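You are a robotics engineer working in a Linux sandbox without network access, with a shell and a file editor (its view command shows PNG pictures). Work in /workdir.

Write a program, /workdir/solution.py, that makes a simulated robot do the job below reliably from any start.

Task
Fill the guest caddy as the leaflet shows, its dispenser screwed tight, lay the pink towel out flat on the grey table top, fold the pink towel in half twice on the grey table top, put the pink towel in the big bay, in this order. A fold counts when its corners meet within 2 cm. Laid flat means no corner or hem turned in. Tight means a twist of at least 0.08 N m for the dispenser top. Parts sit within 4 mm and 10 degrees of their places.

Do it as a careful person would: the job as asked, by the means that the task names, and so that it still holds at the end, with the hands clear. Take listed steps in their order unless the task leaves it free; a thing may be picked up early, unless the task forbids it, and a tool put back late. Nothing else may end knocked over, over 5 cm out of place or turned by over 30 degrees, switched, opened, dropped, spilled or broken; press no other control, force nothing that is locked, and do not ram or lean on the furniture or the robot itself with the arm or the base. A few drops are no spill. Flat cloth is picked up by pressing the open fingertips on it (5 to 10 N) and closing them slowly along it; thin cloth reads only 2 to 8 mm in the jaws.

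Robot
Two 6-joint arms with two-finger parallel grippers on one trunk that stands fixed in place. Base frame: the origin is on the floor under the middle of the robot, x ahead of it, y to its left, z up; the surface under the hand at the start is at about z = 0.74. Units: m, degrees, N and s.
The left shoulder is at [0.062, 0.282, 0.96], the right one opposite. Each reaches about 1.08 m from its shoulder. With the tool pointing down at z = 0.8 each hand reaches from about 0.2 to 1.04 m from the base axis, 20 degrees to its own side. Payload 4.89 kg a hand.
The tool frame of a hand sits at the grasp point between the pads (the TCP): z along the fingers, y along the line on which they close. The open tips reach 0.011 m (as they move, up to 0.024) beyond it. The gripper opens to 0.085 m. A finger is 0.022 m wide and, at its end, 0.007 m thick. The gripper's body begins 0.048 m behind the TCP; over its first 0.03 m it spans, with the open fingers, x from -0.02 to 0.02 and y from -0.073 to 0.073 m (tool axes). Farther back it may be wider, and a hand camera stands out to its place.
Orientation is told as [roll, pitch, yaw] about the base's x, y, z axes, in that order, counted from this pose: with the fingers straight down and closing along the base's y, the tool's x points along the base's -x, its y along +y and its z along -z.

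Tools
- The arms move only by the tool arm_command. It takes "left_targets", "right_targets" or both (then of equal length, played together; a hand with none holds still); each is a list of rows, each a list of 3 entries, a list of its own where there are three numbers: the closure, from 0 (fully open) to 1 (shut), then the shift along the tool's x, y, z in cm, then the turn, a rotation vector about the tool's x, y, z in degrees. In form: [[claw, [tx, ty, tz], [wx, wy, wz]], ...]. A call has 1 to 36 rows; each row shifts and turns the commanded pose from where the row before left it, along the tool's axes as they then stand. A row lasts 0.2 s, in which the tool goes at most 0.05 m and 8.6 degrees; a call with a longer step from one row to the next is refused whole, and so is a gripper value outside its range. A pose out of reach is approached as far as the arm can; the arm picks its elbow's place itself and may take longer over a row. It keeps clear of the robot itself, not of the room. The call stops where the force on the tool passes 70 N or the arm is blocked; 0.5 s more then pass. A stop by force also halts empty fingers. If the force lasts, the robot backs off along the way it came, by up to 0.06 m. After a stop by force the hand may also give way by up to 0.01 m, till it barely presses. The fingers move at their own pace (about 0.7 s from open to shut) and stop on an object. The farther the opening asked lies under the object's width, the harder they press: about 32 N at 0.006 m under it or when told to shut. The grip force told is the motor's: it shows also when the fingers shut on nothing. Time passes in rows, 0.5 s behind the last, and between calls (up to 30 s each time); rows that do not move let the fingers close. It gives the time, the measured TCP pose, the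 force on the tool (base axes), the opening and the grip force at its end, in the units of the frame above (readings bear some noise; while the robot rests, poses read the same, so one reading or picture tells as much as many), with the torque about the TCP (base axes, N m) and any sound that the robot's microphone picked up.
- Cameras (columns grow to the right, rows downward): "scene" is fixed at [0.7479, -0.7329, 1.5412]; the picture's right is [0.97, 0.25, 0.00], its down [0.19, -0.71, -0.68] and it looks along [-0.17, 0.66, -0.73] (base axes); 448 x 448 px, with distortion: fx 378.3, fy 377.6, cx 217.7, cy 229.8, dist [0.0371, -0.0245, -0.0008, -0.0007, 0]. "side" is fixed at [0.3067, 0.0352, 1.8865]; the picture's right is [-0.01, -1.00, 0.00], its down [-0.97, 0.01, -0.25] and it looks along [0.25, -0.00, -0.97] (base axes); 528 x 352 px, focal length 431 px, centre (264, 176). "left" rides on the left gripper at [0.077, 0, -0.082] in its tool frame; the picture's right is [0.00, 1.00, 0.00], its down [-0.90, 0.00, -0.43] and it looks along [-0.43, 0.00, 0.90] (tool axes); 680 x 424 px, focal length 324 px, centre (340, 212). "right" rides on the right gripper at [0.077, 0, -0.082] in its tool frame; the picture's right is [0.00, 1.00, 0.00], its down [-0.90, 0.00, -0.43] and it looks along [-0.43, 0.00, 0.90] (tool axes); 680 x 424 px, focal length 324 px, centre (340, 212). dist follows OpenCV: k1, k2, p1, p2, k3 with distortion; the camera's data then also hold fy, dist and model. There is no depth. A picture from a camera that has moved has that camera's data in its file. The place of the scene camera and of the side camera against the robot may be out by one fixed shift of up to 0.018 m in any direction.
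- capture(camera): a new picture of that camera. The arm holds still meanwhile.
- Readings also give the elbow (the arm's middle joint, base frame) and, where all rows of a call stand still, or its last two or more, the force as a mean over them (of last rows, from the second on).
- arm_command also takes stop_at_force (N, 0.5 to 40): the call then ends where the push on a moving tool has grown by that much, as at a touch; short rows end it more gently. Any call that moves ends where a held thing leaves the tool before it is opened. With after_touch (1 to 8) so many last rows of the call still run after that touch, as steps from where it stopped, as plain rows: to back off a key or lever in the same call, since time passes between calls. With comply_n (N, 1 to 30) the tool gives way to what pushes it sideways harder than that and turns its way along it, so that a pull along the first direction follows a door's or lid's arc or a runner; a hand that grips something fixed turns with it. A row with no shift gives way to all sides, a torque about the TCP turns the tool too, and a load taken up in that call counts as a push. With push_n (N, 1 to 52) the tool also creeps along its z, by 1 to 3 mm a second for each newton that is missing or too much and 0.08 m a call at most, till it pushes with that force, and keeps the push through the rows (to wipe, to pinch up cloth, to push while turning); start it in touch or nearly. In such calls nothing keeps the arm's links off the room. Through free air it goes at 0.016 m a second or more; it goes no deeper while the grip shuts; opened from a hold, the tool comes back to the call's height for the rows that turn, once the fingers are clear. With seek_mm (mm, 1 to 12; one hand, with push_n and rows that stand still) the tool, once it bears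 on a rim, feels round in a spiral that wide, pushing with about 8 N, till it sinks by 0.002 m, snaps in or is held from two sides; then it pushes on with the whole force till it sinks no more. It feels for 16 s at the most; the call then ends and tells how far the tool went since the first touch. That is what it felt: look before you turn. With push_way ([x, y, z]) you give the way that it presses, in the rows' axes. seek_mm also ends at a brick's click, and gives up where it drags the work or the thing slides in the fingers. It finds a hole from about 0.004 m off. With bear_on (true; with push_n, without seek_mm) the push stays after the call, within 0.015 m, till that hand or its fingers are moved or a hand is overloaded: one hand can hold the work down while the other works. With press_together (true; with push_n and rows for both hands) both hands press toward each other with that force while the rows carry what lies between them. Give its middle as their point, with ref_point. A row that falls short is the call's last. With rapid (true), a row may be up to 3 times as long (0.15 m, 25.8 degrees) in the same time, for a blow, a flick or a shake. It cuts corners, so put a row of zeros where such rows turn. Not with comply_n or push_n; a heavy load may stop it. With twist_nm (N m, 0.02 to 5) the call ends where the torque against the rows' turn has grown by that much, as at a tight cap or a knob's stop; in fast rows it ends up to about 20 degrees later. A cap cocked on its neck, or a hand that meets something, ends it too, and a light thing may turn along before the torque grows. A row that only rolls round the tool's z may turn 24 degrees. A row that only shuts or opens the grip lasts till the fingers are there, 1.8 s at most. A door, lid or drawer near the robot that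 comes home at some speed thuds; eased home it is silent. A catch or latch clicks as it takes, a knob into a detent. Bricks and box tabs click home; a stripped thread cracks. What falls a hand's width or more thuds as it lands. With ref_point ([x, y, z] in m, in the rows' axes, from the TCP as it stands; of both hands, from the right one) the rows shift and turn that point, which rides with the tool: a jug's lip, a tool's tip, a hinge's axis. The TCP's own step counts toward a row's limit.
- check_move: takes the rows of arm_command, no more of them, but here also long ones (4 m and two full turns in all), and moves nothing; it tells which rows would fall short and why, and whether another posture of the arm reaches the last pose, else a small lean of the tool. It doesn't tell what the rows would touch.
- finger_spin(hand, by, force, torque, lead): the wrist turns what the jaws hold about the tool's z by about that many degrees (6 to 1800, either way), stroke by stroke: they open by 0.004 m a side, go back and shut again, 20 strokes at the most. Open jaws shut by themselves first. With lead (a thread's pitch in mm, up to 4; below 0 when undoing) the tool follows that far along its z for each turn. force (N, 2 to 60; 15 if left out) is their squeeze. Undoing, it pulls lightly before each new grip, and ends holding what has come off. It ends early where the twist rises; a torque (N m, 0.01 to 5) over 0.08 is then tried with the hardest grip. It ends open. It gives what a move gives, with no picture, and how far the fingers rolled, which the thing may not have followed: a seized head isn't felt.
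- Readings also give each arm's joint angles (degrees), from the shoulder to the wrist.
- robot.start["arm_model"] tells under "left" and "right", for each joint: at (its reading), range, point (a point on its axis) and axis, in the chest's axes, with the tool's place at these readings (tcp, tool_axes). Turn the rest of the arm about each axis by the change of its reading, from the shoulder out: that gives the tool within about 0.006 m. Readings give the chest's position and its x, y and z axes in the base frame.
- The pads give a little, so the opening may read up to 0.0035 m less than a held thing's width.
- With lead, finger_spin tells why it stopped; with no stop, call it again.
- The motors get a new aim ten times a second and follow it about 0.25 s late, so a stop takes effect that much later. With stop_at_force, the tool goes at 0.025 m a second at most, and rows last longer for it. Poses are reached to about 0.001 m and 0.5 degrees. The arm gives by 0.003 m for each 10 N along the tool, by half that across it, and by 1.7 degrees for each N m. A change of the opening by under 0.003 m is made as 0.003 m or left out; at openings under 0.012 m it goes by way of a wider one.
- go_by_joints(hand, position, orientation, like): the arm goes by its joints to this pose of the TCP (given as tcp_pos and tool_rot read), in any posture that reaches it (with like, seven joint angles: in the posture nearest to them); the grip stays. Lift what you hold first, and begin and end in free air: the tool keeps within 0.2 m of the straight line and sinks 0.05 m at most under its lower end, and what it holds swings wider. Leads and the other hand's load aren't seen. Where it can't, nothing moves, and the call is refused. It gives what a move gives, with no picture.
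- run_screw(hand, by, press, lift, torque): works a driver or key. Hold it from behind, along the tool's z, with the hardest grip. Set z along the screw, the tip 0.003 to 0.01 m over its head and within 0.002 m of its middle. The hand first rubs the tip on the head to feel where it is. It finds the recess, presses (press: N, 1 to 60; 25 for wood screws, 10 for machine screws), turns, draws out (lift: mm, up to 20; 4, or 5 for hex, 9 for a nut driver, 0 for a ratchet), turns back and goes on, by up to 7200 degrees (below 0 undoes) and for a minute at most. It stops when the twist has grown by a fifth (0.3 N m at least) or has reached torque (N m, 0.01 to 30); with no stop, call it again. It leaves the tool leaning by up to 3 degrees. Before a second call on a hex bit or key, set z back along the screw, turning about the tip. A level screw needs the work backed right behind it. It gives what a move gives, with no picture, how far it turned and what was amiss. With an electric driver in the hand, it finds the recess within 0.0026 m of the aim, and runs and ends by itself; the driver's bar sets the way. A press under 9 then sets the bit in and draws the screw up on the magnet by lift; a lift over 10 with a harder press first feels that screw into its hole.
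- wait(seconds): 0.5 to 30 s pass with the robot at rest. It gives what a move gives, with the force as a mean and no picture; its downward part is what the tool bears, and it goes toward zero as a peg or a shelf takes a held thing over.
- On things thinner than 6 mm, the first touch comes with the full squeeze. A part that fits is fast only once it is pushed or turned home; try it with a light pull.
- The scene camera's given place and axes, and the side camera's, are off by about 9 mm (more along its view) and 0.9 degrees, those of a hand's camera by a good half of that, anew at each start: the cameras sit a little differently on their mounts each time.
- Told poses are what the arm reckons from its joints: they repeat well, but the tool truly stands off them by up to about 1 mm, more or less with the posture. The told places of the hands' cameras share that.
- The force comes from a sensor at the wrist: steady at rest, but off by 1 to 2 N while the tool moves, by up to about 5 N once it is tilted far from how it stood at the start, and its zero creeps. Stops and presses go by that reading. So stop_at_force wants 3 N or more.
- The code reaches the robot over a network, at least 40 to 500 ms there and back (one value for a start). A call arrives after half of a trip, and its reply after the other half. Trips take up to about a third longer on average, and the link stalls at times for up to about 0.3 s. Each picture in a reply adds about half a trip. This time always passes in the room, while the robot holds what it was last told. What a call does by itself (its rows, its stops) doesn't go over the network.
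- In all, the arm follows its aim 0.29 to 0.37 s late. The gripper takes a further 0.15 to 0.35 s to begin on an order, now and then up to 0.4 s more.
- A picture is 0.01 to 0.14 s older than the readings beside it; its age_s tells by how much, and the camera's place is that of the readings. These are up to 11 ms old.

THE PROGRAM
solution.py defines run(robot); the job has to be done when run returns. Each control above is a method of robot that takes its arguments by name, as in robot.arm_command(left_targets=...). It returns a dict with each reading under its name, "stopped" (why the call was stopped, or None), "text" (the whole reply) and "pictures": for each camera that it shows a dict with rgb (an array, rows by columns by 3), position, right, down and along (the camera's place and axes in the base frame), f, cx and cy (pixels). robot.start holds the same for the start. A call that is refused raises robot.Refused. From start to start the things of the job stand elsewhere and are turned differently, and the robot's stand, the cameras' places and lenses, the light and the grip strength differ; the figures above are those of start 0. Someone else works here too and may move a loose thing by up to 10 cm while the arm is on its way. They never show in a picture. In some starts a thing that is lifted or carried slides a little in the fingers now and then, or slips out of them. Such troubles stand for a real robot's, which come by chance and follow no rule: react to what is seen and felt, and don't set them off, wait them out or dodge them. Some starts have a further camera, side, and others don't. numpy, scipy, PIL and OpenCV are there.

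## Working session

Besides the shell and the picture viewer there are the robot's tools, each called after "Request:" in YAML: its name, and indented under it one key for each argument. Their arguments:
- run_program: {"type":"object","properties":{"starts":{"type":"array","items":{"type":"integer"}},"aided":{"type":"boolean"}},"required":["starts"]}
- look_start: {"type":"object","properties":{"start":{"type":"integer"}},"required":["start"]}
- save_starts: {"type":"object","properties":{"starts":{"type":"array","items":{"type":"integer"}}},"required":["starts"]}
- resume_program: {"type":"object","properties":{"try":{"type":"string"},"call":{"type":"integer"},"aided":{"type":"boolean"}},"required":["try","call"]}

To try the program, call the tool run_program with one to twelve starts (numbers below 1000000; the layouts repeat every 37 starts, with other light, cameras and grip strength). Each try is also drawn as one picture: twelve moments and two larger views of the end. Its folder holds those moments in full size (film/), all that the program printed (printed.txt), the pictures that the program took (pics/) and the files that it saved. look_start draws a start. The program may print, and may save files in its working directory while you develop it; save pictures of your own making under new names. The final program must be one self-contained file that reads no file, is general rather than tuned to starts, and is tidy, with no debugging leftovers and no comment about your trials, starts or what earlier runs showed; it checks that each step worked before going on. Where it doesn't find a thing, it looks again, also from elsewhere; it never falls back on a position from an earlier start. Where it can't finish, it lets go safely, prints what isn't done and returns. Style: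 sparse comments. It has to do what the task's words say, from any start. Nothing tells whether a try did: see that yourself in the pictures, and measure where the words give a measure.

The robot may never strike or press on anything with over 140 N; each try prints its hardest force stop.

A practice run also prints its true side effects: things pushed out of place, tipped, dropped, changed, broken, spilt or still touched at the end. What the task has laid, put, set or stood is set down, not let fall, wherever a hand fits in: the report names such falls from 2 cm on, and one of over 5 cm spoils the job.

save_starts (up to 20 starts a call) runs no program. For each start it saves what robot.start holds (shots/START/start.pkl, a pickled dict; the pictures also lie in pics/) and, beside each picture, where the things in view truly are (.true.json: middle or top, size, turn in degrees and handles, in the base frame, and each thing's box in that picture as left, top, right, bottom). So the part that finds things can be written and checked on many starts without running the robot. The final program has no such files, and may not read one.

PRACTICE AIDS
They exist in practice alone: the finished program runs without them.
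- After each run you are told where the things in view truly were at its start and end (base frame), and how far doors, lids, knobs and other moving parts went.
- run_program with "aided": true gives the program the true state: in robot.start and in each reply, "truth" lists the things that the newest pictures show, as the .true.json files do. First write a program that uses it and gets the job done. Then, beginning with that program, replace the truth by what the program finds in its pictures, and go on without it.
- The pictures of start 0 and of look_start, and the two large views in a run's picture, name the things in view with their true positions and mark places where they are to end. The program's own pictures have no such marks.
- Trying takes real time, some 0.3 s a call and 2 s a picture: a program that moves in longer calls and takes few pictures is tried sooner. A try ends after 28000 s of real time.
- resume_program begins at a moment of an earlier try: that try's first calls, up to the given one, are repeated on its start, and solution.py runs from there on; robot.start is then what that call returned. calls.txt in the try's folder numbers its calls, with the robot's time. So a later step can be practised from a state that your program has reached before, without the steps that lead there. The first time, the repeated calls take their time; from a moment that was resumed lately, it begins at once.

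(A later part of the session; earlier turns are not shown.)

Request:
run_program:
  starts: [9,28,12,14,15,5,7,20,24,30,13,36]
  aided: true

```text
start 9: the program ran to its end; ended at 1178 s after 491 calls; force stops 0; side effects: none; picture: runs/037_start9/film.png
truly, at the start (base frame, m): square dispenser bottle middle [0.591, -0.493, 0.785], turned 59.0 degrees; round guest jar middle [0.4, -0.495, 0.779], turned 90.0 degrees; wooden jar lid middle [0.408, -0.384, 0.763], turned 84.0 degrees; oblong soap holder middle [0.316, -0.568, 0.756], turned -152.0 degrees; yellow guest soap middle [0.381, -0.288, 0.755], turned 141.0 degrees; dispenser top middle [0.478, -0.574, 0.751], turned -127.0 degrees; pink towel middle [0.388, -0.124, 0.76], its own corners [[0.425, -0.242, 0.745], [0.47, -0.142, 0.748], [0.507, -0.001, 0.743], [0.369, -0.21, 0.781]], 29% lying open; grey table top top [0.595, -0.1, 0.74], turned -90.0 degrees; big bay top [0.395, 0.136, 0.746], turned -90.0 degrees; caddy leaflet middle [0.691, -0.079, 0.873], turned -102.0 degrees; guest caddy middle [0.395, 0.18, 0.755], turned -90.0 degrees; guest set board middle [0.395, -0.45, 0.782], turned -90.0 degrees
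truly, at the end (base frame, m): square dispenser bottle middle [0.489, 0.311, 0.791], turned 88.0 degrees; round guest jar middle [0.409, 0.311, 0.776], turned 89.0 degrees; wooden jar lid middle [0.409, 0.312, 0.813], turned 77.0 degrees; oblong soap holder middle [0.318, 0.312, 0.757], turned -91.0 degrees; yellow guest soap middle [0.319, 0.313, 0.765], turned 89.0 degrees; dispenser top middle [0.481, 0.31, 0.817], turned -87.0 degrees; pink towel middle [0.397, 0.202, 0.765], its own corners [[0.49, 0.136, 0.76], [0.495, 0.144, 0.756], [0.498, 0.153, 0.75], [0.493, 0.137, 0.768]], 23% lying open; grey table top top [0.595, -0.1, 0.74], turned -90.0 degrees; big bay top [0.395, 0.17, 0.746], turned -90.0 degrees; guest set board middle [0.394, -0.481, 0.782], turned -91.0 degrees; blue t-shirt middle [0.583, -0.706, 0.772], its own corners (two of the hem, then the upper outer ends) [[0.504, -0.71, 0.741], [0.576, -0.702, 0.741], [0.632, -0.804, 0.741], [0.528, -0.629, 0.741]], the middle of its top edge [0.667, -0.729, 0.745], 21% lying open; guest caddy middle [0.395, 0.214, 0.755], turned -90.0 degrees
holder: it is no longer there
holder: it is no longer there
towel: its corners lie 55 mm apart
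towel: its corners lie 18 mm apart
Stopped: the towel is not folded well and in the bay. Not done: lay out, fold and stow the towel.

start 28: the program ran to its end; ended at 1146 s after 473 calls; force stops 0; side effects: none; picture: runs/037_start28/film.png
truly, at the start (base frame, m): square dispenser bottle middle [0.594, -0.492, 0.789], turned -135.0 degrees; round guest jar middle [0.4, -0.495, 0.779], turned 90.0 degrees; wooden jar lid middle [0.421, -0.418, 0.763], turned 17.0 degrees; oblong soap holder middle [0.285, -0.523, 0.76], turned 35.0 degrees; yellow guest soap middle [0.322, -0.35, 0.761], turned 66.0 degrees; dispenser top middle [0.423, -0.319, 0.762], turned 158.0 degrees; pink towel middle [0.352, -0.185, 0.761], its own corners [[0.404, -0.294, 0.746], [0.43, -0.177, 0.747], [0.433, -0.038, 0.744], [0.38, -0.277, 0.79]], 29% lying open; grey table top top [0.595, -0.1, 0.74], turned -90.0 degrees; big bay top [0.395, 0.136, 0.746], turned -90.0 degrees; caddy leaflet middle [0.717, -0.079, 0.873], turned -108.0 degrees; guest caddy middle [0.395, 0.18, 0.755], turned -90.0 degrees
truly, at the end (base frame, m): square dispenser bottle middle [0.489, 0.311, 0.791], turned -91.0 degrees; round guest jar middle [0.408, 0.311, 0.776], turned 90.0 degrees; wooden jar lid middle [0.409, 0.311, 0.813], turned 10.0 degrees; oblong soap holder middle [0.319, 0.312, 0.757], turned 90.0 degrees; yellow guest soap middle [0.32, 0.312, 0.765], turned 90.0 degrees; dispenser top middle [0.481, 0.311, 0.817], turned -90.0 degrees; pink towel middle [0.394, -0.17, 0.744], its own corners [[0.262, -0.377, 0.744], [0.464, -0.355, 0.746], [0.518, 0.042, 0.743], [0.249, 0.029, 0.743]], 97% lying open; grey table top top [0.595, -0.1, 0.74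], turned -90.0 degrees; big bay top [0.395, 0.17, 0.746], turned -90.0 degrees; guest set board middle [0.395, -0.478, 0.782], turned -90.0 degrees; blue t-shirt middle [0.583, -0.706, 0.772], its own corners (two of the hem, then the upper outer ends) [[0.504, -0.71, 0.741], [0.576, -0.702, 0.741], [0.632, -0.804, 0.741], [0.528, -0.629, 0.741]], the middle of its top edge [0.667, -0.729, 0.745], 21% lying open; guest caddy middle [0.395, 0.214, 0.755], turned -90.0 degrees
towel: its corners lie 32 mm apart
towel: the towel was lost or caught (stopped in row 11 (left hand): the held thing left the tool; the commanded pose is now the measured one)
towel: its corners lie 15 mm apart
towel: the towel was lost or caught (stopped in row 13 (left hand): the held thing left the tool; the commanded pose is now the measured one)
towel: it does not lie flat
Stopped: the towel is not folded well and in the bay. Not done: lay out, fold and stow the towel.

start 12: the program ran to its end; ended at 1113 s after 433 calls; force stops 0; side effects: none; picture: runs/037_start12/film.png
truly, at the start (base frame, m): square dispenser bottle middle [0.274, -0.206, 0.785], turned -99.0 degrees; round guest jar middle [0.405, -0.447, 0.779], turned 90.0 degrees; wooden jar lid middle [0.375, -0.367, 0.763], turned -56.0 degrees; oblong soap holder middle [0.301, -0.519, 0.757], turned -149.0 degrees; yellow guest soap middle [0.536, -0.492, 0.763], turned 63.0 degrees; dispenser top middle [0.522, -0.337, 0.774], turned 132.0 degrees; pink towel middle [0.44, -0.176, 0.758], its own corners [[0.48, -0.292, 0.745], [0.525, -0.189, 0.749], [0.542, -0.036, 0.746], [0.445, -0.259, 0.798]], 32% lying open; grey table top top [0.595, -0.05, 0.74], turned -90.0 degrees; big bay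 top [0.395, 0.186, 0.746], turned -90.0 degrees; caddy leaflet middle [0.752, -0.09, 0.873], turned -96.0 degrees; guest caddy middle [0.395, 0.23, 0.755], turned -90.0 degrees
truly, at the end (base frame, m): square dispenser bottle middle [0.49, 0.359, 0.791], turned -90.0 degrees; round guest jar middle [0.41, 0.359, 0.776], turned 91.0 degrees; wooden jar lid middle [0.409, 0.359, 0.813], turned -63.0 degrees; oblong soap holder middle [0.319, 0.359, 0.757], turned -90.0 degrees; yellow guest soap middle [0.32, 0.359, 0.765], turned 90.0 degrees; dispenser top middle [0.482, 0.359, 0.817], turned -90.0 degrees; pink towel middle [0.47, -0.117, 0.753], its own corners [[0.445, 0.039, 0.746], [0.491, -0.185, 0.743], [0.428, -0.123, 0.743], [0.469, 0.052, 0.743]], 39% lying open; grey table top top [0.595, -0.05, 0.74], turned -90.0 degrees; big bay top [0.396, 0.217, 0.746], turned -90.0 degrees; guest set board middle [0.398, -0.434, 0.782], turned -91.0 degrees; blue t-shirt middle [0.583, -0.656, 0.772], its own corners (two of the hem, then the upper outer ends) [[0.504, -0.66, 0.741], [0.576, -0.652, 0.741], [0.632, -0.754, 0.741], [0.528, -0.579, 0.741]], the middle of its top edge [0.667, -0.679, 0.745], 21% lying open; guest caddy middle [0.396, 0.261, 0.755], turned -90.0 degrees
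towel: the second fold does not lie well
towel: the second fold does not lie well
towel: what is held is no corner
towel: what is held is no corner
towel: it does not lie flat
Stopped: the towel is not folded well and in the bay. Not done: lay out, fold and stow the towel.

start 14: the program ran to its end; ended at 1130 s after 419 calls; force stops 0; side effects: none; picture: runs/037_start14/film.png
truly, at the start (base frame, m): square dispenser bottle middle [0.519, -0.239, 0.785], turned -91.0 degrees; round guest jar middle [0.354, -0.487, 0.779], turned -88.0 degrees; wooden jar lid middle [0.437, -0.409, 0.763], turned -136.0 degrees; oblong soap holder middle [0.558, -0.533, 0.76], turned 106.0 degrees; yellow guest soap middle [0.294, -0.6, 0.755], turned 130.0 degrees; dispenser top middle [0.566, -0.421, 0.762], turned 19.0 degrees; pink towel middle [0.361, -0.169, 0.759], its own corners [[0.413, -0.281, 0.745], [0.448, -0.177, 0.748], [0.457, -0.024, 0.745], [0.367, -0.254, 0.802]], 30% lying open; grey table top top [0.595, -0.1, 0.74], turned -90.0 degrees; big bay top [0.395, 0.136, 0.746], turned -90.0 degrees; caddy leaflet middle [0.724, -0.104, 0.873], turned -91.0 degrees; guest caddy middle [0.395, 0.18, 0.755], turned -90.0 degrees; guest set board middle [0.395, -0.45, 0.782], turned -90.0 degrees
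truly, at the end (base frame, m): square dispenser bottle middle [0.49, 0.312, 0.791], turned -91.0 degrees; round guest jar middle [0.41, 0.311, 0.776], turned -86.0 degrees; wooden jar lid middle [0.409, 0.311, 0.813], turned -137.0 degrees; oblong soap holder middle [0.318, 0.313, 0.757], turned 89.0 degrees; yellow guest soap middle [0.32, 0.313, 0.765], turned 89.0 degrees; dispenser top middle [0.482, 0.311, 0.817], turned -86.0 degrees; pink towel middle [0.45, -0.126, 0.752], its own corners [[0.52, -0.03, 0.754], [0.514, -0.026, 0.75], [0.514, -0.033, 0.743], [0.498, -0.016, 0.764]], 27% lying open; grey table top top [0.595, -0.1, 0.74], turned -90.0 degrees; big bay top [0.395, 0.17, 0.746], turned -90.0 degrees; guest set board middle [0.393, -0.483, 0.782], turned -91.0 degrees; blue t-shirt middle [0.583, -0.706, 0.772], its own corners (two of the hem, then the upper outer ends) [[0.504, -0.71, 0.741], [0.576, -0.702, 0.741], [0.632, -0.804, 0.741], [0.528, -0.629, 0.741]], the middle of its top edge [0.667, -0.729, 0.745], 21% lying open; guest caddy middle [0.395, 0.214, 0.755], turned -90.0 degrees
towel: its corners lie 13 mm apart
towel: a layer is not in the jaws
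towel: its corners lie 28 mm apart
Stopped: the towel is not folded well and in the bay. Not done: lay out, fold and stow the towel.

start 15: the program ran to its end; ended at 1189 s after 488 calls; force stops 0; side effects: none; picture: runs/037_start15/film.png
truly, at the start (base frame, m): square dispenser bottle middle [0.774, -0.26, 0.765], turned 51.0 degrees; round guest jar middle [0.607, -0.434, 0.779], turned 88.0 degrees; wooden jar lid middle [0.642, -0.331, 0.763], turned 149.0 degrees; oblong soap holder middle [0.472, -0.478, 0.759], turned 33.0 degrees; yellow guest soap middle [0.456, -0.321, 0.764], turned 37.0 degrees; dispenser top middle [0.54, -0.264, 0.762], turned -13.0 degrees; pink towel middle [0.641, -0.139, 0.761], its own corners [[0.694, -0.251, 0.746], [0.717, -0.133, 0.748], [0.725, 0.008, 0.745], [0.682, -0.224, 0.787]], 29% lying open; grey table top top [0.795, -0.05, 0.74], turned -90.0 degrees; big bay top [0.595, 0.186, 0.746], turned -90.0 degrees; guest caddy middle [0.595, 0.23, 0.755], turned -90.0 degrees; guest set board middle [0.603, -0.389, 0.782], turned -92.0 degrees; caddy leaflet middle [0.892, -0.01, 0.873], turned -96.0 degrees
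truly, at the end (base frame, m): square dispenser bottle middle [0.69, 0.36, 0.791], turned 0.0 degrees; round guest jar middle [0.609, 0.362, 0.776], turned 88.0 degrees; wooden jar lid middle [0.609, 0.362, 0.813], turned 141.0 degrees; oblong soap holder middle [0.517, 0.362, 0.757], turned 90.0 degrees; yellow guest soap middle [0.518, 0.362, 0.765], turned 90.0 degrees; dispenser top middle [0.681, 0.363, 0.827], turned -94.0 degrees; pink towel middle [0.592, 0.247, 0.762], its own corners [[0.691, 0.182, 0.759], [0.688, 0.192, 0.754], [0.681, 0.176, 0.749], [0.697, 0.188, 0.769]], 23% lying open; grey table top top [0.795, -0.05, 0.74], turned -90.0 degrees; big bay top [0.595, 0.22, 0.746], turned -90.0 degrees; guest set board middle [0.605, -0.429, 0.782], turned -90.0 degrees; guest caddy middle [0.595, 0.264, 0.755], turned -90.0 degrees; blue t-shirt middle [0.783, -0.656, 0.772], its own corners (two of the hem, then the upper outer ends) [[0.704, -0.66, 0.741], [0.776, -0.652, 0.741], [0.832, -0.754, 0.741], [0.728, -0.579, 0.741]], the middle of its top edge [0.867, -0.679, 0.745], 21% lying open
pump: no way to take it
pump: no way to take it
pump: no way to take it
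pump: no way to take it
pump: no way to take it
pump: no way to take it
pump: no way to take it
pump: no way to take it
pump: no way to take it
pump: no way to take it
towel: its corners lie 25 mm apart
towel: its corners lie 20 mm apart
Stopped: the towel is not folded well and in the bay. Not done: lay out, fold and stow the towel.

start 5: the program ran to its end; ended at 1431 s after 565 calls; force stops 0; side effects: none; picture: runs/037_start5/film.png
truly, at the start (base frame, m): square dispenser bottle middle [0.618, -0.211, 0.785], turned -141.0 degrees; round guest jar middle [0.55, -0.445, 0.779], turned 90.0 degrees; wooden jar lid middle [0.555, -0.355, 0.763], turned 90.0 degrees; oblong soap holder middle [0.453, -0.509, 0.756], turned 84.0 degrees; yellow guest soap middle [0.41, -0.37, 0.764], turned 78.0 degrees; dispenser top middle [0.518, -0.278, 0.754], turned 80.0 degrees; pink towel middle [0.521, -0.069, 0.759], its own corners [[0.555, -0.187, 0.746], [0.603, -0.087, 0.747], [0.64, 0.054, 0.743], [0.516, -0.153, 0.796]], 31% lying open; grey table top top [0.745, -0.05, 0.74], turned -90.0 degrees; big bay top [0.545, 0.186, 0.746], turned -90.0 degrees; guest caddy middle [0.545, 0.23, 0.755], turned -90.0 degrees; caddy leaflet middle [0.868, -0.033, 0.873], turned -82.0 degrees; guest set board middle [0.545, -0.4, 0.782], turned -90.0 degrees
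truly, at the end (base frame, m): square dispenser bottle middle [0.639, 0.362, 0.791], turned -90.0 degrees; round guest jar middle [0.559, 0.36, 0.776], turned 90.0 degrees; wooden jar lid middle [0.559, 0.36, 0.813], turned 84.0 degrees; oblong soap holder middle [0.468, 0.36, 0.757], turned 91.0 degrees; yellow guest soap middle [0.469, 0.36, 0.765], turned 90.0 degrees; dispenser top middle [0.631, 0.362, 0.817], turned -90.0 degrees; pink towel middle [0.549, 0.242, 0.76], its own corners [[0.642, 0.184, 0.764], [0.653, 0.195, 0.754], [0.662, 0.201, 0.751], [0.645, 0.192, 0.772]], 26% lying open; grey table top top [0.745, -0.05, 0.74], turned -90.0 degrees; big bay top [0.545, 0.22, 0.746], turned -90.0 degrees; guest set board middle [0.545, -0.431, 0.782], turned -90.0 degrees; guest caddy middle [0.545, 0.264, 0.755], turned -90.0 degrees; blue t-shirt middle [0.733, -0.656, 0.772], its own corners (two of the hem, then the upper outer ends) [[0.654, -0.66, 0.741], [0.726, -0.652, 0.741], [0.782, -0.754, 0.741], [0.678, -0.579, 0.741]], the middle of its top edge [0.817, -0.679, 0.745], 21% lying open
towel: a layer is not in the jaws
towel: the second fold does not lie well
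towel: its corners lie 22 mm apart
towel: a layer is not in the jaws
towel: its corners lie 26 mm apart
Stopped: the towel is not folded well and in the bay. Not done: lay out, fold and stow the towel.

start 7: the simulator could not run this start; take another

start 20: the program ran to its end; ended at 1269 s after 474 calls; force stops 0; side effects: none; picture: runs/037_start20/film.png
truly, at the start (base frame, m): square dispenser bottle middle [0.622, -0.523, 0.794], turned -134.0 degrees; round guest jar middle [0.5, -0.495, 0.779], turned 90.0 degrees; wooden jar lid middle [0.505, -0.405, 0.763], turned 90.0 degrees; oblong soap holder middle [0.639, -0.217, 0.751], turned 102.0 degrees; yellow guest soap middle [0.346, -0.57, 0.76], turned -163.0 degrees; dispenser top middle [0.381, -0.359, 0.768], turned 6.0 degrees; pink towel middle [0.491, -0.194, 0.76], its own corners [[0.539, -0.31, 0.746], [0.579, -0.2, 0.747], [0.598, -0.067, 0.744], [0.49, -0.279, 0.802]], 30% lying open; grey table top top [0.695, -0.1, 0.74], turned -90.0 degrees; big bay top [0.495, 0.136, 0.746], turned -90.0 degrees; guest set board middle [0.495, -0.45, 0.782], turned -90.0 degrees; guest caddy middle [0.495, 0.18, 0.755], turned -90.0 degrees; blue t-shirt middle [0.683, -0.705, 0.772], its own corners (two of the hem, then the upper outer ends) [[0.604, -0.71, 0.741], [0.676, -0.702, 0.741], [0.733, -0.804, 0.741], [0.628, -0.629, 0.741]], the middle of its top edge [0.767, -0.728, 0.745], 21% lying open
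truly, at the end (base frame, m): square dispenser bottle middle [0.588, 0.312, 0.791], turned 180.0 degrees; round guest jar middle [0.51, 0.311, 0.776], turned 90.0 degrees; wooden jar lid middle [0.51, 0.311, 0.813], turned 81.0 degrees; oblong soap holder middle [0.419, 0.311, 0.757], turned 89.0 degrees; yellow guest soap middle [0.42, 0.31, 0.765], turned -92.0 degrees; dispenser top middle [0.58, 0.311, 0.817], turned -88.0 degrees; pink towel middle [0.538, -0.122, 0.753], its own corners [[0.597, -0.02, 0.749], [0.614, -0.037, 0.761], [0.596, -0.019, 0.76], [0.59, -0.014, 0.743]], 28% lying open; grey table top top [0.695, -0.1, 0.74], turned -90.0 degrees; big bay top [0.495, 0.17, 0.746], turned -90.0 degrees; guest set board middle [0.494, -0.482, 0.782], turned -91.0 degrees; guest caddy middle [0.495, 0.214, 0.755], turned -90.0 degrees; blue t-shirt middle [0.683, -0.705, 0.772], its own corners (two of the hem, then the upper outer ends) [[0.604, -0.71, 0.741], [0.676, -0.702, 0.741], [0.733, -0.804, 0.741], [0.628, -0.629, 0.741]], the middle of its top edge [0.767, -0.728, 0.745], 21% lying open
towel: its corners lie 29 mm apart
towel: what is held is no corner
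towel: a layer is not in the jaws
towel: its corners lie 35 mm apart
Stopped: the towel is not folded well and in the bay. Not done: lay out, fold and stow the towel.

start 24: the program ran to its end; ended at 1130 s after 461 calls; force stops 0; side effects: none; picture: runs/037_start24/film.png
truly, at the start (base frame, m): square dispenser bottle middle [0.508, -0.535, 0.785], turned 88.0 degrees; round guest jar middle [0.45, -0.445, 0.779], turned 90.0 degrees; wooden jar lid middle [0.455, -0.355, 0.763], turned 90.0 degrees; oblong soap holder middle [0.361, -0.425, 0.76], turned -41.0 degrees; yellow guest soap middle [0.634, -0.257, 0.755], turned -146.0 degrees; dispenser top middle [0.557, -0.409, 0.768], turned 77.0 degrees; pink towel middle [0.465, -0.132, 0.76], its own corners [[0.501, -0.251, 0.745], [0.55, -0.15, 0.748], [0.587, -0.025, 0.745], [0.459, -0.214, 0.799]], 30% lying open; grey table top top [0.645, -0.05, 0.74], turned -90.0 degrees; big bay top [0.445, 0.186, 0.746], turned -90.0 degrees; caddy leaflet middle [0.819, -0.042, 0.873], turned -85.0 degrees; guest caddy middle [0.445, 0.23, 0.755], turned -90.0 degrees; guest set board middle [0.445, -0.4, 0.782], turned -90.0 degrees
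truly, at the end (base frame, m): square dispenser bottle middle [0.54, 0.362, 0.791], turned 89.0 degrees; round guest jar middle [0.459, 0.362, 0.776], turned 90.0 degrees; wooden jar lid middle [0.458, 0.362, 0.813], turned 85.0 degrees; oblong soap holder middle [0.368, 0.362, 0.757], turned -90.0 degrees; yellow guest soap middle [0.369, 0.363, 0.765], turned -90.0 degrees; dispenser top middle [0.532, 0.359, 0.817], turned -69.0 degrees; pink towel middle [0.476, -0.103, 0.744], its own corners [[0.605, -0.306, 0.744], [0.331, -0.302, 0.743], [0.372, 0.112, 0.743], [0.629, 0.057, 0.743]], 94% lying open; grey table top top [0.645, -0.05, 0.74], turned -90.0 degrees; big bay top [0.445, 0.22, 0.746], turned -90.0 degrees; guest set board middle [0.445, -0.43, 0.782], turned -90.0 degrees; guest caddy middle [0.445, 0.264, 0.755], turned -90.0 degrees; blue t-shirt middle [0.633, -0.656, 0.772], its own corners (two of the hem, then the upper outer ends) [[0.554, -0.66, 0.741], [0.626, -0.652, 0.741], [0.682, -0.754, 0.741], [0.578, -0.579, 0.741]], the middle of its top edge [0.717, -0.679, 0.745], 21% lying open
pump: the fingers did not get down to it
towel: its corners lie 37 mm apart
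towel: a layer is not in the jaws
towel: its corners lie 31 mm apart
towel: it does not lie flat
Stopped: the towel is not folded well and in the bay. Not done: lay out, fold and stow the towel.

start 30: the program ran to its end; ended at 1161 s after 420 calls; force stops 0; side effects: none; picture: runs/037_start30/film.png
truly, at the start (base frame, m): square dispenser bottle middle [0.704, -0.4, 0.794], turned -104.0 degrees; round guest jar middle [0.55, -0.445, 0.779], turned 90.0 degrees; wooden jar lid middle [0.541, -0.334, 0.763], turned -89.0 degrees; oblong soap holder middle [0.46, -0.593, 0.751], turned 7.0 degrees; yellow guest soap middle [0.576, -0.58, 0.755], turned 175.0 degrees; dispenser top middle [0.475, -0.265, 0.762], turned -149.0 degrees; pink towel middle [0.515, -0.122, 0.761], its own corners [[0.567, -0.233, 0.746], [0.6, -0.127, 0.748], [0.617, 0.008, 0.743], [0.526, -0.214, 0.794]], 30% lying open; grey table top top [0.745, -0.05, 0.74], turned -90.0 degrees; big bay top [0.545, 0.186, 0.746], turned -90.0 degrees; guest caddy middle [0.545, 0.23, 0.755], turned -90.0 degrees; guest set board middle [0.545, -0.4, 0.782], turned -90.0 degrees; blue t-shirt middle [0.733, -0.656, 0.772], its own corners (two of the hem, then the upper outer ends) [[0.654, -0.66, 0.741], [0.726, -0.652, 0.741], [0.782, -0.754, 0.741], [0.678, -0.579, 0.741]], the middle of its top edge [0.817, -0.679, 0.745], 21% lying open
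truly, at the end (base frame, m): square dispenser bottle middle [0.64, 0.361, 0.791], turned -90.0 degrees; round guest jar middle [0.559, 0.361, 0.776], turned 89.0 degrees; wooden jar lid middle [0.559, 0.362, 0.813], turned -98.0 degrees; oblong soap holder middle [0.469, 0.362, 0.757], turned 90.0 degrees; yellow guest soap middle [0.47, 0.362, 0.765], turned 90.0 degrees; dispenser top middle [0.632, 0.361, 0.817], turned -89.0 degrees; pink towel middle [0.618, -0.077, 0.751], its own corners [[0.746, -0.04, 0.748], [0.74, -0.04, 0.743], [0.64, 0.047, 0.743], [0.67, 0.037, 0.743]], 34% lying open; grey table top top [0.745, -0.05, 0.74], turned -90.0 degrees; big bay top [0.544, 0.22, 0.746], turned -90.0 degrees; guest set board middle [0.544, -0.433, 0.782], turned -91.0 degrees; guest caddy middle [0.545, 0.264, 0.755], turned -90.0 degrees; blue t-shirt middle [0.733, -0.656, 0.772], its own corners (two of the hem, then the upper outer ends) [[0.654, -0.66, 0.741], [0.726, -0.652, 0.741], [0.782, -0.754, 0.741], [0.678, -0.579, 0.741]], the middle of its top edge [0.817, -0.679, 0.745], 21% lying open
towel: its corners lie 39 mm apart
towel: a layer is not in the jaws
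towel: its corners lie 33 mm apart
towel: the second fold does not lie well
Stopped: the towel is not folded well and in the bay. Not done: lay out, fold and stow the towel.

start 13: the program ran to its end; ended at 1145 s after 436 calls; force stops 1, the hardest at 70 N; side effects: none; picture: runs/037_start13/film.png
truly, at the start (base frame, m): square dispenser bottle middle [0.58, -0.515, 0.79], turned 12.0 degrees; round guest jar middle [0.45, -0.445, 0.779], turned 90.0 degrees; wooden jar lid middle [0.455, -0.355, 0.763], turned 90.0 degrees; oblong soap holder middle [0.323, -0.515, 0.756], turned -116.0 degrees; yellow guest soap middle [0.335, -0.171, 0.755], turned -117.0 degrees; dispenser top middle [0.611, -0.381, 0.768], turned -122.0 degrees; pink towel middle [0.477, -0.095, 0.76], its own corners [[0.526, -0.211, 0.745], [0.56, -0.111, 0.752], [0.578, 0.04, 0.744], [0.48, -0.183, 0.801]], 30% lying open; grey table top top [0.645, -0.05, 0.74], turned -90.0 degrees; big bay top [0.445, 0.186, 0.746], turned -90.0 degrees; guest caddy middle [0.445, 0.23, 0.755], turned -90.0 degrees; caddy leaflet middle [0.809, -0.077, 0.873], turned -105.0 degrees
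truly, at the end (base frame, m): square dispenser bottle middle [0.54, 0.36, 0.791], turned 89.0 degrees; round guest jar middle [0.46, 0.359, 0.776], turned 89.0 degrees; wooden jar lid middle [0.46, 0.36, 0.813], turned 83.0 degrees; oblong soap holder middle [0.369, 0.361, 0.757], turned -90.0 degrees; yellow guest soap middle [0.369, 0.362, 0.765], turned -90.0 degrees; dispenser top middle [0.532, 0.36, 0.817], turned -88.0 degrees; pink towel middle [0.49, -0.157, 0.753], its own corners [[0.451, -0.104, 0.743], [0.46, 0.057, 0.743], [0.438, -0.164, 0.743], [0.496, -0.239, 0.743]], 45% lying open; grey table top top [0.645, -0.05, 0.74], turned -90.0 degrees; big bay top [0.446, 0.219, 0.746], turned -90.0 degrees; guest set board middle [0.464, -0.428, 0.782], turned -92.0 degrees; guest caddy middle [0.446, 0.263, 0.755], turned -90.0 degrees; blue t-shirt middle [0.633, -0.656, 0.772], its own corners (two of the hem, then the upper outer ends) [[0.554, -0.66, 0.741], [0.626, -0.652, 0.741], [0.682, -0.754, 0.741], [0.578, -0.579, 0.741]], the middle of its top edge [0.717, -0.679, 0.745], 21% lying open
towel: its corners lie 37 mm apart
towel: a layer is not in the jaws
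towel: the second fold does not lie well
towel: what is held is no corner
towel: what is held is no corner
towel: what is held is no corner
towel: the towel was lost or caught (stopped in row 19 (right hand): the force on the tool passed its limit at 70 N (the readings are from after the stop); the commanded pose is now the measured one)
towel: it does not lie flat
Stopped: the towel is not folded well and in the bay. Not done: lay out, fold and stow the towel.

start 36: the program ran to its end; ended at 1091 s after 432 calls; force stops 0; side effects: guest towel is still touched; picture: runs/037_start36/film.png
truly, at the start (base frame, m): square dispenser bottle middle [0.36, -0.42, 0.794], turned 122.0 degrees; round guest jar middle [0.487, -0.499, 0.779], turned 159.0 degrees; wooden jar lid middle [0.511, -0.412, 0.763], turned 91.0 degrees; oblong soap holder middle [0.607, -0.46, 0.76], turned 58.0 degrees; yellow guest soap middle [0.472, -0.314, 0.757], turned -9.0 degrees; dispenser top middle [0.337, -0.581, 0.759], turned -174.0 degrees; pink towel middle [0.445, -0.204, 0.763], its own corners [[0.418, -0.279, 0.743], [0.525, -0.228, 0.746], [0.58, -0.103, 0.743], [0.411, -0.292, 0.802]], 28% lying open; grey table top top [0.695, -0.1, 0.74], turned -90.0 degrees; big bay top [0.495, 0.136, 0.746], turned -90.0 degrees; guest caddy middle [0.495, 0.18, 0.755], turned -90.0 degrees; guest set board middle [0.502, -0.457, 0.782], turned -89.0 degrees; blue t-shirt middle [0.683, -0.705, 0.772], its own corners (two of the hem, then the upper outer ends) [[0.604, -0.71, 0.741], [0.676, -0.702, 0.741], [0.733, -0.804, 0.741], [0.628, -0.629, 0.741]], the middle of its top edge [0.767, -0.728, 0.745], 21% lying open
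truly, at the end (base frame, m): square dispenser bottle middle [0.59, 0.306, 0.791], turned 90.0 degrees; round guest jar middle [0.51, 0.305, 0.776], turned 159.0 degrees; wooden jar lid middle [0.51, 0.306, 0.813], turned 86.0 degrees; oblong soap holder middle [0.419, 0.305, 0.757], turned 90.0 degrees; yellow guest soap middle [0.421, 0.305, 0.765], turned -90.0 degrees; dispenser top middle [0.582, 0.305, 0.817], turned -85.0 degrees; pink towel middle [0.442, 0.328, 0.847], its own corners [[0.604, 0.228, 0.753], [0.351, 0.137, 0.761], [0.501, 0.43, 0.817], [0.486, 0.446, 1.022]], 47% lying open; grey table top top [0.695, -0.1, 0.74], turned -90.0 degrees; big bay top [0.495, 0.164, 0.746], turned -90.0 degrees; guest set board middle [0.5, -0.486, 0.782], turned -90.0 degrees; guest caddy middle [0.495, 0.208, 0.755], turned -90.0 degrees; blue t-shirt middle [0.683, -0.705, 0.772], its own corners (two of the hem, then the upper outer ends) [[0.604, -0.71, 0.741], [0.676, -0.702, 0.741], [0.733, -0.804, 0.741], [0.628, -0.629, 0.741]], the middle of its top edge [0.767, -0.728, 0.745], 21% lying open
holder: it is no longer there
towel: its corners lie 30 mm apart
towel: its corners lie 14 mm apart
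towel: it does not lie flat
Stopped: the towel is not folded well and in the bay. Not done: lay out, fold and stow the towel.
```

```bash
cd /workdir; python tools/tq5.py 037 | cut -c1-150; for d in runs/037_start*; do echo "== $d $(stat -c '%y' $d/solution.py $d/log.txt | cut -c12-19 | tr '\n' ' ')"; grep "ATTEMPT\|APART\|FAILED\|CRASH\|FLAT" $d/log.txt | sed 's/  O .*FLAT.*/FLAT/' | sed 's/\[\[[^T]*TRUE/TRUE/; s/\.0//g' | cut -c1-120; done
```

```text
037 30   861  o51 top  -4.0 bot   5.6 in  30  33 len 277 275 gap  7.2 [6.0] -90/-0/t   thin
037 12   655  o51 top  -3.8 bot   1.5 in  27  27 len 275 276 gap 13.1 [9.6] -91/-0/t   hang -22  -3 -20 res -37   4  -5 sum -46 max 41
037 12   888  o51 top  -2.9 bot   3.6 in  28  23 len 279 277 gap  9.6 [9.0] -92/-0/t   hang -23 -18 -23 res -48 -10  -7 sum -45 max 50
037 7    610  o51 top  -2.5 bot   2.7 in  25  22 len 278 279 gap  8.3 [7.7] -92/-0/t   hang -25   0 -37 res -46  17 -41 sum -104 max 84
037 30   901* o51 top  -2.3 bot   0.6 in  26  28 len 258 271 gap  8.4 [8.4] -88/-0/t   hang  -3  -4 -40 res -17   6 -23 sum -46 max 31
037 7   1199  o51 top  -1.9 bot   6.3 in  29  27 len 278 277 gap  6.7 [6.1] -92/-0/t   thin
037 24   938  o51 top  -1.8 bot   6.8 in  33  36 len 278 277 gap  6.5 [4.8] -93/-0/t   thin
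037 7   1234* o51 top  -1.5 bot  -3.5 in  30  23 len 244 265 gap 12.5 [12.0] -88/-0/t   thin
037 20   600  o51 top  -1.3 bot   1.8 in  26  19 len 278 278 gap  7.0 [7.0] -90/-0/t   hang -11  -2 -23 res -24  13  -2 sum -39 max 39
037 36   556  o51 top  -1.2 bot  -8.1 in  30  25 len 277 276 gap  8.1 [7.2] -89/-0/t   hang  -3  -5 -27 res -13   8  -3 sum -24 max 21
037 7    869  o51 top  -1.1 bot   1.4 in  29  24 len 278 277 gap 10.9 [9.6] -89/-0/t   hang -20  -2 -23 res -37   4 -13 sum -54 max 42
037 9    996  o51 top  -1.1 bot  -0.9 in  30  26 len 278 279 gap  9.1 [8.8] -92/-0/t   hang  -3   0 -16 res -16  10   3 sum -23 max 26
037 36   900  o51 top  -1.1 bot   1.7 in  29  26 len 278 278 gap  8.7 [8.4] -91/-0/t   hang  -7  -1 -19 res -22   5  -6 sum -33 max 29
037 24   976* o51 top  -1.1 bot   1.7 in  28  27 len 254 269 gap 13.3 [13.3] -90/-0/t   hang   3  -1 -37 res -12   6 -23 sum -41 max 30
037 5   1278* o51 top  -0.8 bot   3.2 in  34  29 len 263 271 gap 10.4 [9.9] -86/-0/t   hang   0  -1 -24 res -16   5 -12 sum -33 max 21
037 15   614  o51 top  -0.7 bot  -1.9 in  30  22 len 279 276 gap  8.7 [8.4] -91/-0/t   hang  -3   2 -15 res -18   4  -6 sum -28 max 25
037 28   597  o51 top  -0.4 bot  -0.2 in  30  26 len 278 278 gap 10.4 [9.5] -91/-0/t   hang  -9  -2 -19 res -31   5  -2 sum -38 max 36
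037 9    599  o51 top   0.0 bot   2.0 in  31  27 len 275 276 gap  9.5 [8.8] -91/-0/t   hang  -8   2 -14 res -22   5  -5 sum -32 max 27
037 28   862  o51 top   0.2 bot   4.6 in  29  26 len 278 276 gap 10.4 [8.8] -92/-0/t   hang  -6 -19 -23 res -18 -10  -5 sum -13 max 19
037 30   578  o51 top   0.3 bot  -2.6 in  30  24 len 278 278 gap  8.4 [7.7] -91/-0/t   hang  -3   3 -14 res -18   6  -5 sum -29 max 25
037 20  1076* o51 top   0.7 bot   2.1 in  31  22 len 271 273 gap  9.4 [9.4] -89/-0/t   hang  -5  -8 -23 res -16   4 -12 sum -32 max 21
037 5   1241  o51 top   1.2 bot   7.7 in  32  27 len 276 277 gap  6.5 [4.7] -91/-0/t   thin
037 5    882  o51 top   1.4 bot  -2.0 in  31  26 len 276 279 gap  9.6 [9.1] -91/-0/t   hang  -3  -4 -23 res -19   5 -10 sum -34 max 25
037 5    565  o51 top   1.5 bot   3.0 in  29  28 len 279 277 gap  7.5 [6.8] -90/-0/t   thin
037 5    607* o51 top   1.5 bot   3.5 in  29  28 len 266 269 gap 13.3 [9.6] -88/-0/t   hang  -1   1 -18 res -18   4 -11 sum -33 max 22
037 13   794  o51 top   1.9 bot  -4.1 in  27  28 len 277 278 gap  8.0 [6.4] -87/-0/t   thin
037 20  1041  o51 top   2.0 bot   4.4 in  30  20 len 277 277 gap  6.2 [5.9] -89/-0/t   thin
037 14   987  o51 top   2.1 bot   5.4 in  27  23 len 278 279 gap  4.8 [4.8] -91/-0/t   thin
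037 14   658  o51 top   2.2 bot   1.6 in  32  26 len 278 279 gap  9.9 [9.7] -91/-0/t   hang  -4   1 -18 res -20   6  -2 sum -28 max 26
037 14  1026* o51 top   2.3 bot   1.6 in  26  22 len 265 274 gap  9.2 [8.8] -90/-0/t   hang  -4   1 -36 res -24   4 -19 sum -47 max 28
037 30  1114  o51 top   2.4 bot  -1.7 in  26  20 len 279 278 gap  7.9 [7.7] -89/-0/t   hang -21   5 -34 res -100   6 -70 sum -176 max 137
037 15   947  o51 top   2.4 bot   1.2 in  26  22 len 275 278 gap  9.9 [8.7] -90/-0/t   hang  -4   0 -23 res -17   5  -8 sum -30 max 22
037 24   610  o51 top   5.1 bot   2.8 in  24  31 len 278 279 gap 12.8 [9.5] -90/-0/t   hang  -6  -6 -28 res -21   4 -16 sum -41 max 25
037 13   556  o51 top   6.8 bot  -7.6 in  39  38 len 280 274 gap  8.7 [8.5] -91/-0/t   hang  -5  -1 -38 res -15   5 -23 sum -43 max 33
037 13   826* o51 top  10.1 bot  -1.4 in  33  33 len 258 272 gap  7.1 [6.9] -87/-0/t   hang   4   0 -38 res -11   8 -38 sum -57 max 48
== runs/037_start12 05:12:13 06:00:23 
 430 ATTEMPT 1 -026 -100
 615 FLAT
 702 APART table 39.449 TRUE adj 38 max 42 [[2,-3],[-35,8],[6,-1],[-3,2]]
 737 FAILED the second fold does not lie well
 737 ATTEMPT 2 -026 -100
 847 FLAT
 934 APART table 50.554 TRUE adj 50 max 50 [[-36,5],[12,-10],[2,-1],[5,0]]
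 969 FAILED the second fold does not lie well
 969 ATTEMPT 3 -030 -100
1046 FAILED what is held is no corner
1090 FAILED what is held is no corner
1110 FAILED it does not lie flat
== runs/037_start13 05:16:51 06:03:26 
 417 ATTEMPT 1 -030 100
 509 FLAT
 606 APART table 3737 TRUE adj 34 max 34 [[-0,10],[-16,14],[5,7],[-25,23]]
 606 FAILED its corners lie 37 mm apart
 606 ATTEMPT 2 -026 100
 748 FLAT
 816 FAILED a layer is not in the jaws
 867 FAILED the second fold does not lie well
 867 ATTEMPT 3 -026 100
 914 FAILED what is held is no corner
 958 FAILED what is held is no corner
1002 FAILED what is held is no corner
1117 FAILED the towel was lost or caught (stopped in row 19 (right hand): the force on the tool passed its limit at 70 N
1142 FAILED it does not lie flat
== runs/037_start14 05:12:28 06:00:42 
 453 ATTEMPT 1 -030 100
 614 FLAT
 710 APART table 25.609 TRUE adj 22 max 27 [[4,-8],[-15,-0],[10,-7],[3,-0]]
 762 APART table 1332 TRUE adj 12 max 14 [[-7,-6],[3,-10],[7,-8],[4,-2]]
 819 APART bay 11.783 TRUE adj 14 max 14 [[-4,6],[-9,-2],[5,-1],[3,2]]
 819 FAILED its corners lie 13 mm apart
 819 ATTEMPT 2 -026 100
 939 FLAT
1011 FAILED a layer is not in the jaws
1077 APART table 29.765 TRUE adj 27 max 29 [[-22,13],[1,8],[5,5],[-17,20]]
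1125 APART table 27.785 TRUE adj 26 max 26 [[-1,-1],[-1,6],[5,2],[-16,17]]
1125 FAILED its corners lie 28 mm apart
== runs/037_start15 05:12:44 06:04:33 
 189 FAILED pump no way to take it
 210 FAILED pump no way to take it
 220 FAILED pump no way to take it
 225 FAILED pump no way to take it
 235 FAILED pump no way to take it
 240 FAILED pump no way to take it
 250 FAILED pump no way to take it
 255 FAILED pump no way to take it
 265 FAILED pump no way to take it
 269 FAILED pump no way to take it
 269 CRASH Traceback (most recent call last):
 455 ATTEMPT 1 -030 -100
 572 FLAT
 658 APART table 23.648 TRUE adj 20 max 25 [[14,-9],[-4,-1],[18,-13],[8,1]]
 706 APART table 18.775 TRUE adj 18 max 18 [[15,-9],[20,-10],[23,-11],[10,1]]
 753 APART table 21.804 TRUE adj 19 max 19 [[6,4],[0,7],[4,7],[-8,17]]
 799 APART table 24.662 TRUE adj 26 max 26 [[29,-17],[16,-11],[21,-9],[10,1]]
 799 FAILED its corners lie 25 mm apart
 799 ATTEMPT 2 -026 100
 906 FLAT
 994 APART table 20.616 TRUE adj 17 max 22 [[-18,8],[-1,8],[4,7],[-9,14]]
1038 APART table 2384 TRUE adj 21 max 21 [[-5,13],[-0,8],[5,9],[-14,18]]
1082 APART table 2149 TRUE adj 19 max 19 [[-6,9],[-1,6],[5,6],[-11,16]]
1127 APART table 19.868 TRUE adj 18 max 18 [[-6,7],[0,5],[5,8],[-9,18]]
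1182 APART bay 17.816 TRUE adj 20 max 20 [[14,-14],[-2,-7],[8,-4],[2,2]]
1182 FAILED its corners lie 20 mm apart
== runs/037_start20 05:16:41 06:08:29 
 435 ATTEMPT 1 -026 -100
 555 FLAT
 649 APART table 37.589 TRUE adj 26 max 39 [[12,-9],[-12,1],[25,-13],[10,-0]]
 697 APART table 51.604 TRUE adj 37 max 53 [[-4,-3],[21,-12],[-29,8],[8,0]]
 746 APART table 36.991 TRUE adj 31 max 37 [[-28,22],[6,9],[-22,21],[-10,22]]
 794 APART table 28.716 TRUE adj 28 max 28 [[-20,18],[-19,19],[6,8],[-9,19]]
 794 FAILED its corners lie 29 mm apart
 794 ATTEMPT 2 -030 100
 853 FAILED what is held is no corner
 994 FLAT
1061 FAILED a layer is not in the jaws
1124 APART table 2597 TRUE adj 22 max 22 [[-17,12],[-1,7],[-13,20],[3,5]]
1172 APART table 25.826 TRUE adj 24 max 24 [[-5,14],[-2,13],[-14,20],[4,4]]
1218 APART table 28.837 TRUE adj 20 max 28 [[2,7],[8,0],[22,-14],[10,-1]]
1265 APART table 35.122 TRUE adj 25 max 33 [[-21,27],[-14,21],[-15,22],[4,4]]
1265 FAILED its corners lie 35 mm apart
== runs/037_start24 05:16:08 06:02:06 
  98 FAILED pump the fingers did not get down to it
 415 ATTEMPT 1 -030 100
 562 FLAT
 656 APART table 18.877 TRUE adj 21 max 25 [[-19,-2],[2,2],[6,0],[-14,-2]]
 702 APART table 2170 TRUE adj 20 max 20 [[-1,-12],[4,0],[6,0],[-14,1]]
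 746 APART table 18.499 TRUE adj 18 max 18 [[-2,-13],[0,-1],[6,0],[-12,2]]
 790 APART table 37.139 TRUE adj 37 max 37 [[21,-24],[3,-3],[11,0],[-5,2]]
 790 FAILED its corners lie 37 mm apart
 790 ATTEMPT 2 -030 100
 898 FLAT
 962 FAILED a layer is not in the jaws
1021 APART table 30.892 TRUE adj 31 max 31 [[-14,5],[-2,6],[4,-3],[-24,9]]
1021 FAILED its corners lie 31 mm apart
1021 ATTEMPT 3 -030 -100
1127 FAILED it does not lie flat
== runs/037_start28 05:12:24 06:05:05 
 387 ATTEMPT 1 -030 -100
 559 FLAT
 642 APART table 11.951 TRUE adj 31 max 36 [[5,-6],[-26,-2],[10,-7],[3,-2]]
 695 APART bay 31.980 TRUE adj 33 max 36 [[5,-1],[-5,1],[-26,17],[5,5]]
 695 FAILED its corners lie 32 mm apart
 695 ATTEMPT 2 -030 100
 717 FAILED the towel was lost or caught (stopped in row 11 (left hand): the held thing left the tool; the commanded pos
 822 FLAT
 907 APART table 19.365 TRUE adj 19 max 19 [[-9,-4],[9,-12],[-1,-4],[4,-3]]
 947 APART table 26.612 TRUE adj 29 max 29 [[-22,9],[2,-7],[1,-2],[4,0]]
 988 APART table 10.605 TRUE adj 11 max 11 [[-6,-7],[1,-8],[3,-5],[4,-2]]
1042 APART bay 15.333 TRUE adj 17 max 17 [[13,-12],[-3,-6],[1,-1],[6,1]]
1042 FAILED its corners lie 15 mm apart
1042 ATTEMPT 3 -026 -100
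1065 FAILED the towel was lost or caught (stopped in row 13 (left hand): the held thing left the tool; the commanded pos
1143 FAILED it does not lie flat
== runs/037_start30 05:16:55 06:02:09 
 434 ATTEMPT 1 -030 -100
 528 FLAT
 631 APART table 1314 TRUE adj 18 max 26 [[-1,11],[-19,12],[5,4],[-6,10]]
 691 APART bay 39.455 TRUE adj 36 max 40 [[-2,11],[-29,21],[5,-1],[2,2]]
 691 FAILED its corners lie 39 mm apart
 691 ATTEMPT 2 -030 -100
 811 FLAT
 885 FAILED a layer is not in the jaws
 947 APART table 3360 TRUE adj 32 max 32 [[-18,12],[-1,11],[5,6],[-24,21]]
 947 FAILED its corners lie 33 mm apart
 947 ATTEMPT 3 -026 100
1064 FLAT
1157 FAILED the second fold does not lie well
== runs/037_start36 05:16:58 06:01:36 
 312 FAILED holder it is no longer there
 420 ATTEMPT 1 -030 -100
 509 FLAT
 605 APART table 23.527 TRUE adj 15 max 22 [[-17,2],[-3,-5],[5,-2],[-7,4]]
 650 APART table 2126 TRUE adj 18 max 20 [[-5,-0],[1,-4],[5,4],[-12,11]]
 696 APART table 18.596 TRUE adj 15 max 15 [[-9,-2],[-5,-6],[5,1],[-9,5]]
 743 APART table 3046 TRUE adj 29 max 29 [[13,-17],[2,-9],[6,-1],[-8,4]]
 743 FAILED its corners lie 30 mm apart
 743 ATTEMPT 2 -030 -100
 852 FLAT
 950 APART table 30.109 TRUE adj 24 max 30 [[9,-7],[-13,2],[14,-10],[3,-1]]
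 994 APART table 13.958 TRUE adj 13 max 14 [[-7,-2],[4,-1],[6,1],[-6,5]]
1049 APART bay 12.868 TRUE adj 12 max 16 [[-11,-1],[-5,-3],[5,-2],[-5,4]]
1049 FAILED its corners lie 14 mm apart
1049 ATTEMPT 3 -026 -100
1088 FAILED it does not lie flat
== runs/037_start5 05:12:34 06:20:06 
 404 ATTEMPT 1 -030 100
 521 FLAT
 594 FAILED a layer is not in the jaws
 656 APART table 19.672 TRUE adj 18 max 22 [[1,3],[-17,7],[5,3],[-10,8]]
 699 APART table 32.773 TRUE adj 30 max 32 [[2,1],[-24,14],[6,4],[-10,9]]
 735 FAILED the second fold does not lie well
 735 ATTEMPT 2 -030 -100
 840 FLAT
 926 APART table 24.402 TRUE adj 20 max 25 [[-18,12],[1,8],[6,6],[-9,12]]
 968 APART table 40.590 TRUE adj 32 max 41 [[-2,10],[-31,22],[7,8],[-9,16]]
1012 APART table 22.446 TRUE adj 20 max 20 [[-6,11],[-2,7],[6,6],[-13,14]]
1058 APART table 21.824 TRUE adj 20 max 20 [[0,-0],[0,-0],[6,7],[-11,16]]
1058 FAILED its corners lie 22 mm apart
1058 ATTEMPT 3 -030 100
1199 FLAT
1263 FAILED a layer is not in the jaws
1330 APART table 19.894 TRUE adj 17 max 21 [[1,3],[-15,6],[6,1],[-11,-0]]
1373 APART table 15.106 TRUE adj 14 max 14 [[-3,4],[0,4],[5,2],[-9,2]]
1424 APART bay 25.712 TRUE adj 19 max 26 [[-13,22],[-7,13],[4,2],[-4,5]]
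1424 FAILED its corners lie 26 mm apart
== runs/037_start7 05:16:45 06:08:47 
 126 FAILED pump the fingers did not get down to it
 140 FAILED pump the fingers did not get down to it
 454 ATTEMPT 1 -026 100
 564 FLAT
 650 FAILED the second fold does not lie well
 650 ATTEMPT 2 -030 -100
 825 FLAT
 912 APART table 37.143 TRUE adj 38 max 43 [[21,-12],[-15,-1],[25,-14],[9,-1]]
 963 APART table 27.446 TRUE adj 24 max 29 [[20,-17],[-1,-7],[26,-16],[12,-1]]
1006 APART table 22.156 TRUE adj 19 max 26 [[-4,-13],[5,-13],[21,-17],[10,-2]]
1050 APART table 28.172 TRUE adj 23 max 23 [[15,-22],[25,-17],[2,-15],[9,-1]]
1050 FAILED its corners lie 28 mm apart
1050 ATTEMPT 3 -026 100
1157 FLAT
1220 FAILED a layer is not in the jaws
== runs/037_start9 05:12:29 06:05:44 
 308 FAILED holder it is no longer there
 317 FAILED holder it is no longer there
 416 ATTEMPT 1 -030 -100
 554 FLAT
 642 APART table 2782 TRUE adj 23 max 28 [[-0,3],[-22,11],[5,3],[-5,8]]
 684 APART table 22.958 TRUE adj 17 max 22 [[1,-8],[-15,-2],[6,-7],[-0,-1]]
 725 APART table 15.860 TRUE adj 14 max 14 [[-10,2],[-1,-3],[4,-0],[-9,6]]
 776 APART bay 5595 TRUE adj 26 max 26 [[-20,6],[-34,10],[-28,12],[-41,21]]
 776 FAILED its corners lie 55 mm apart
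 776 ATTEMPT 2 -030 -100
 952 FLAT
1039 APART table 26.614 TRUE adj 19 max 27 [[-20,1],[-4,-2],[6,-6],[-1,-1]]
1079 APART table 24.983 TRUE adj 14 max 23 [[-13,4],[0,0],[7,-7],[0,-2]]
1120 APART table 11.940 TRUE adj 13 max 13 [[-2,-3],[-1,1],[4,-3],[-8,1]]
1171 APART bay 1831 TRUE adj 17 max 19 [[-52,5],[-43,2],[-35,-3],[-36,-0]]
1171 FAILED its corners lie 18 mm apart
```

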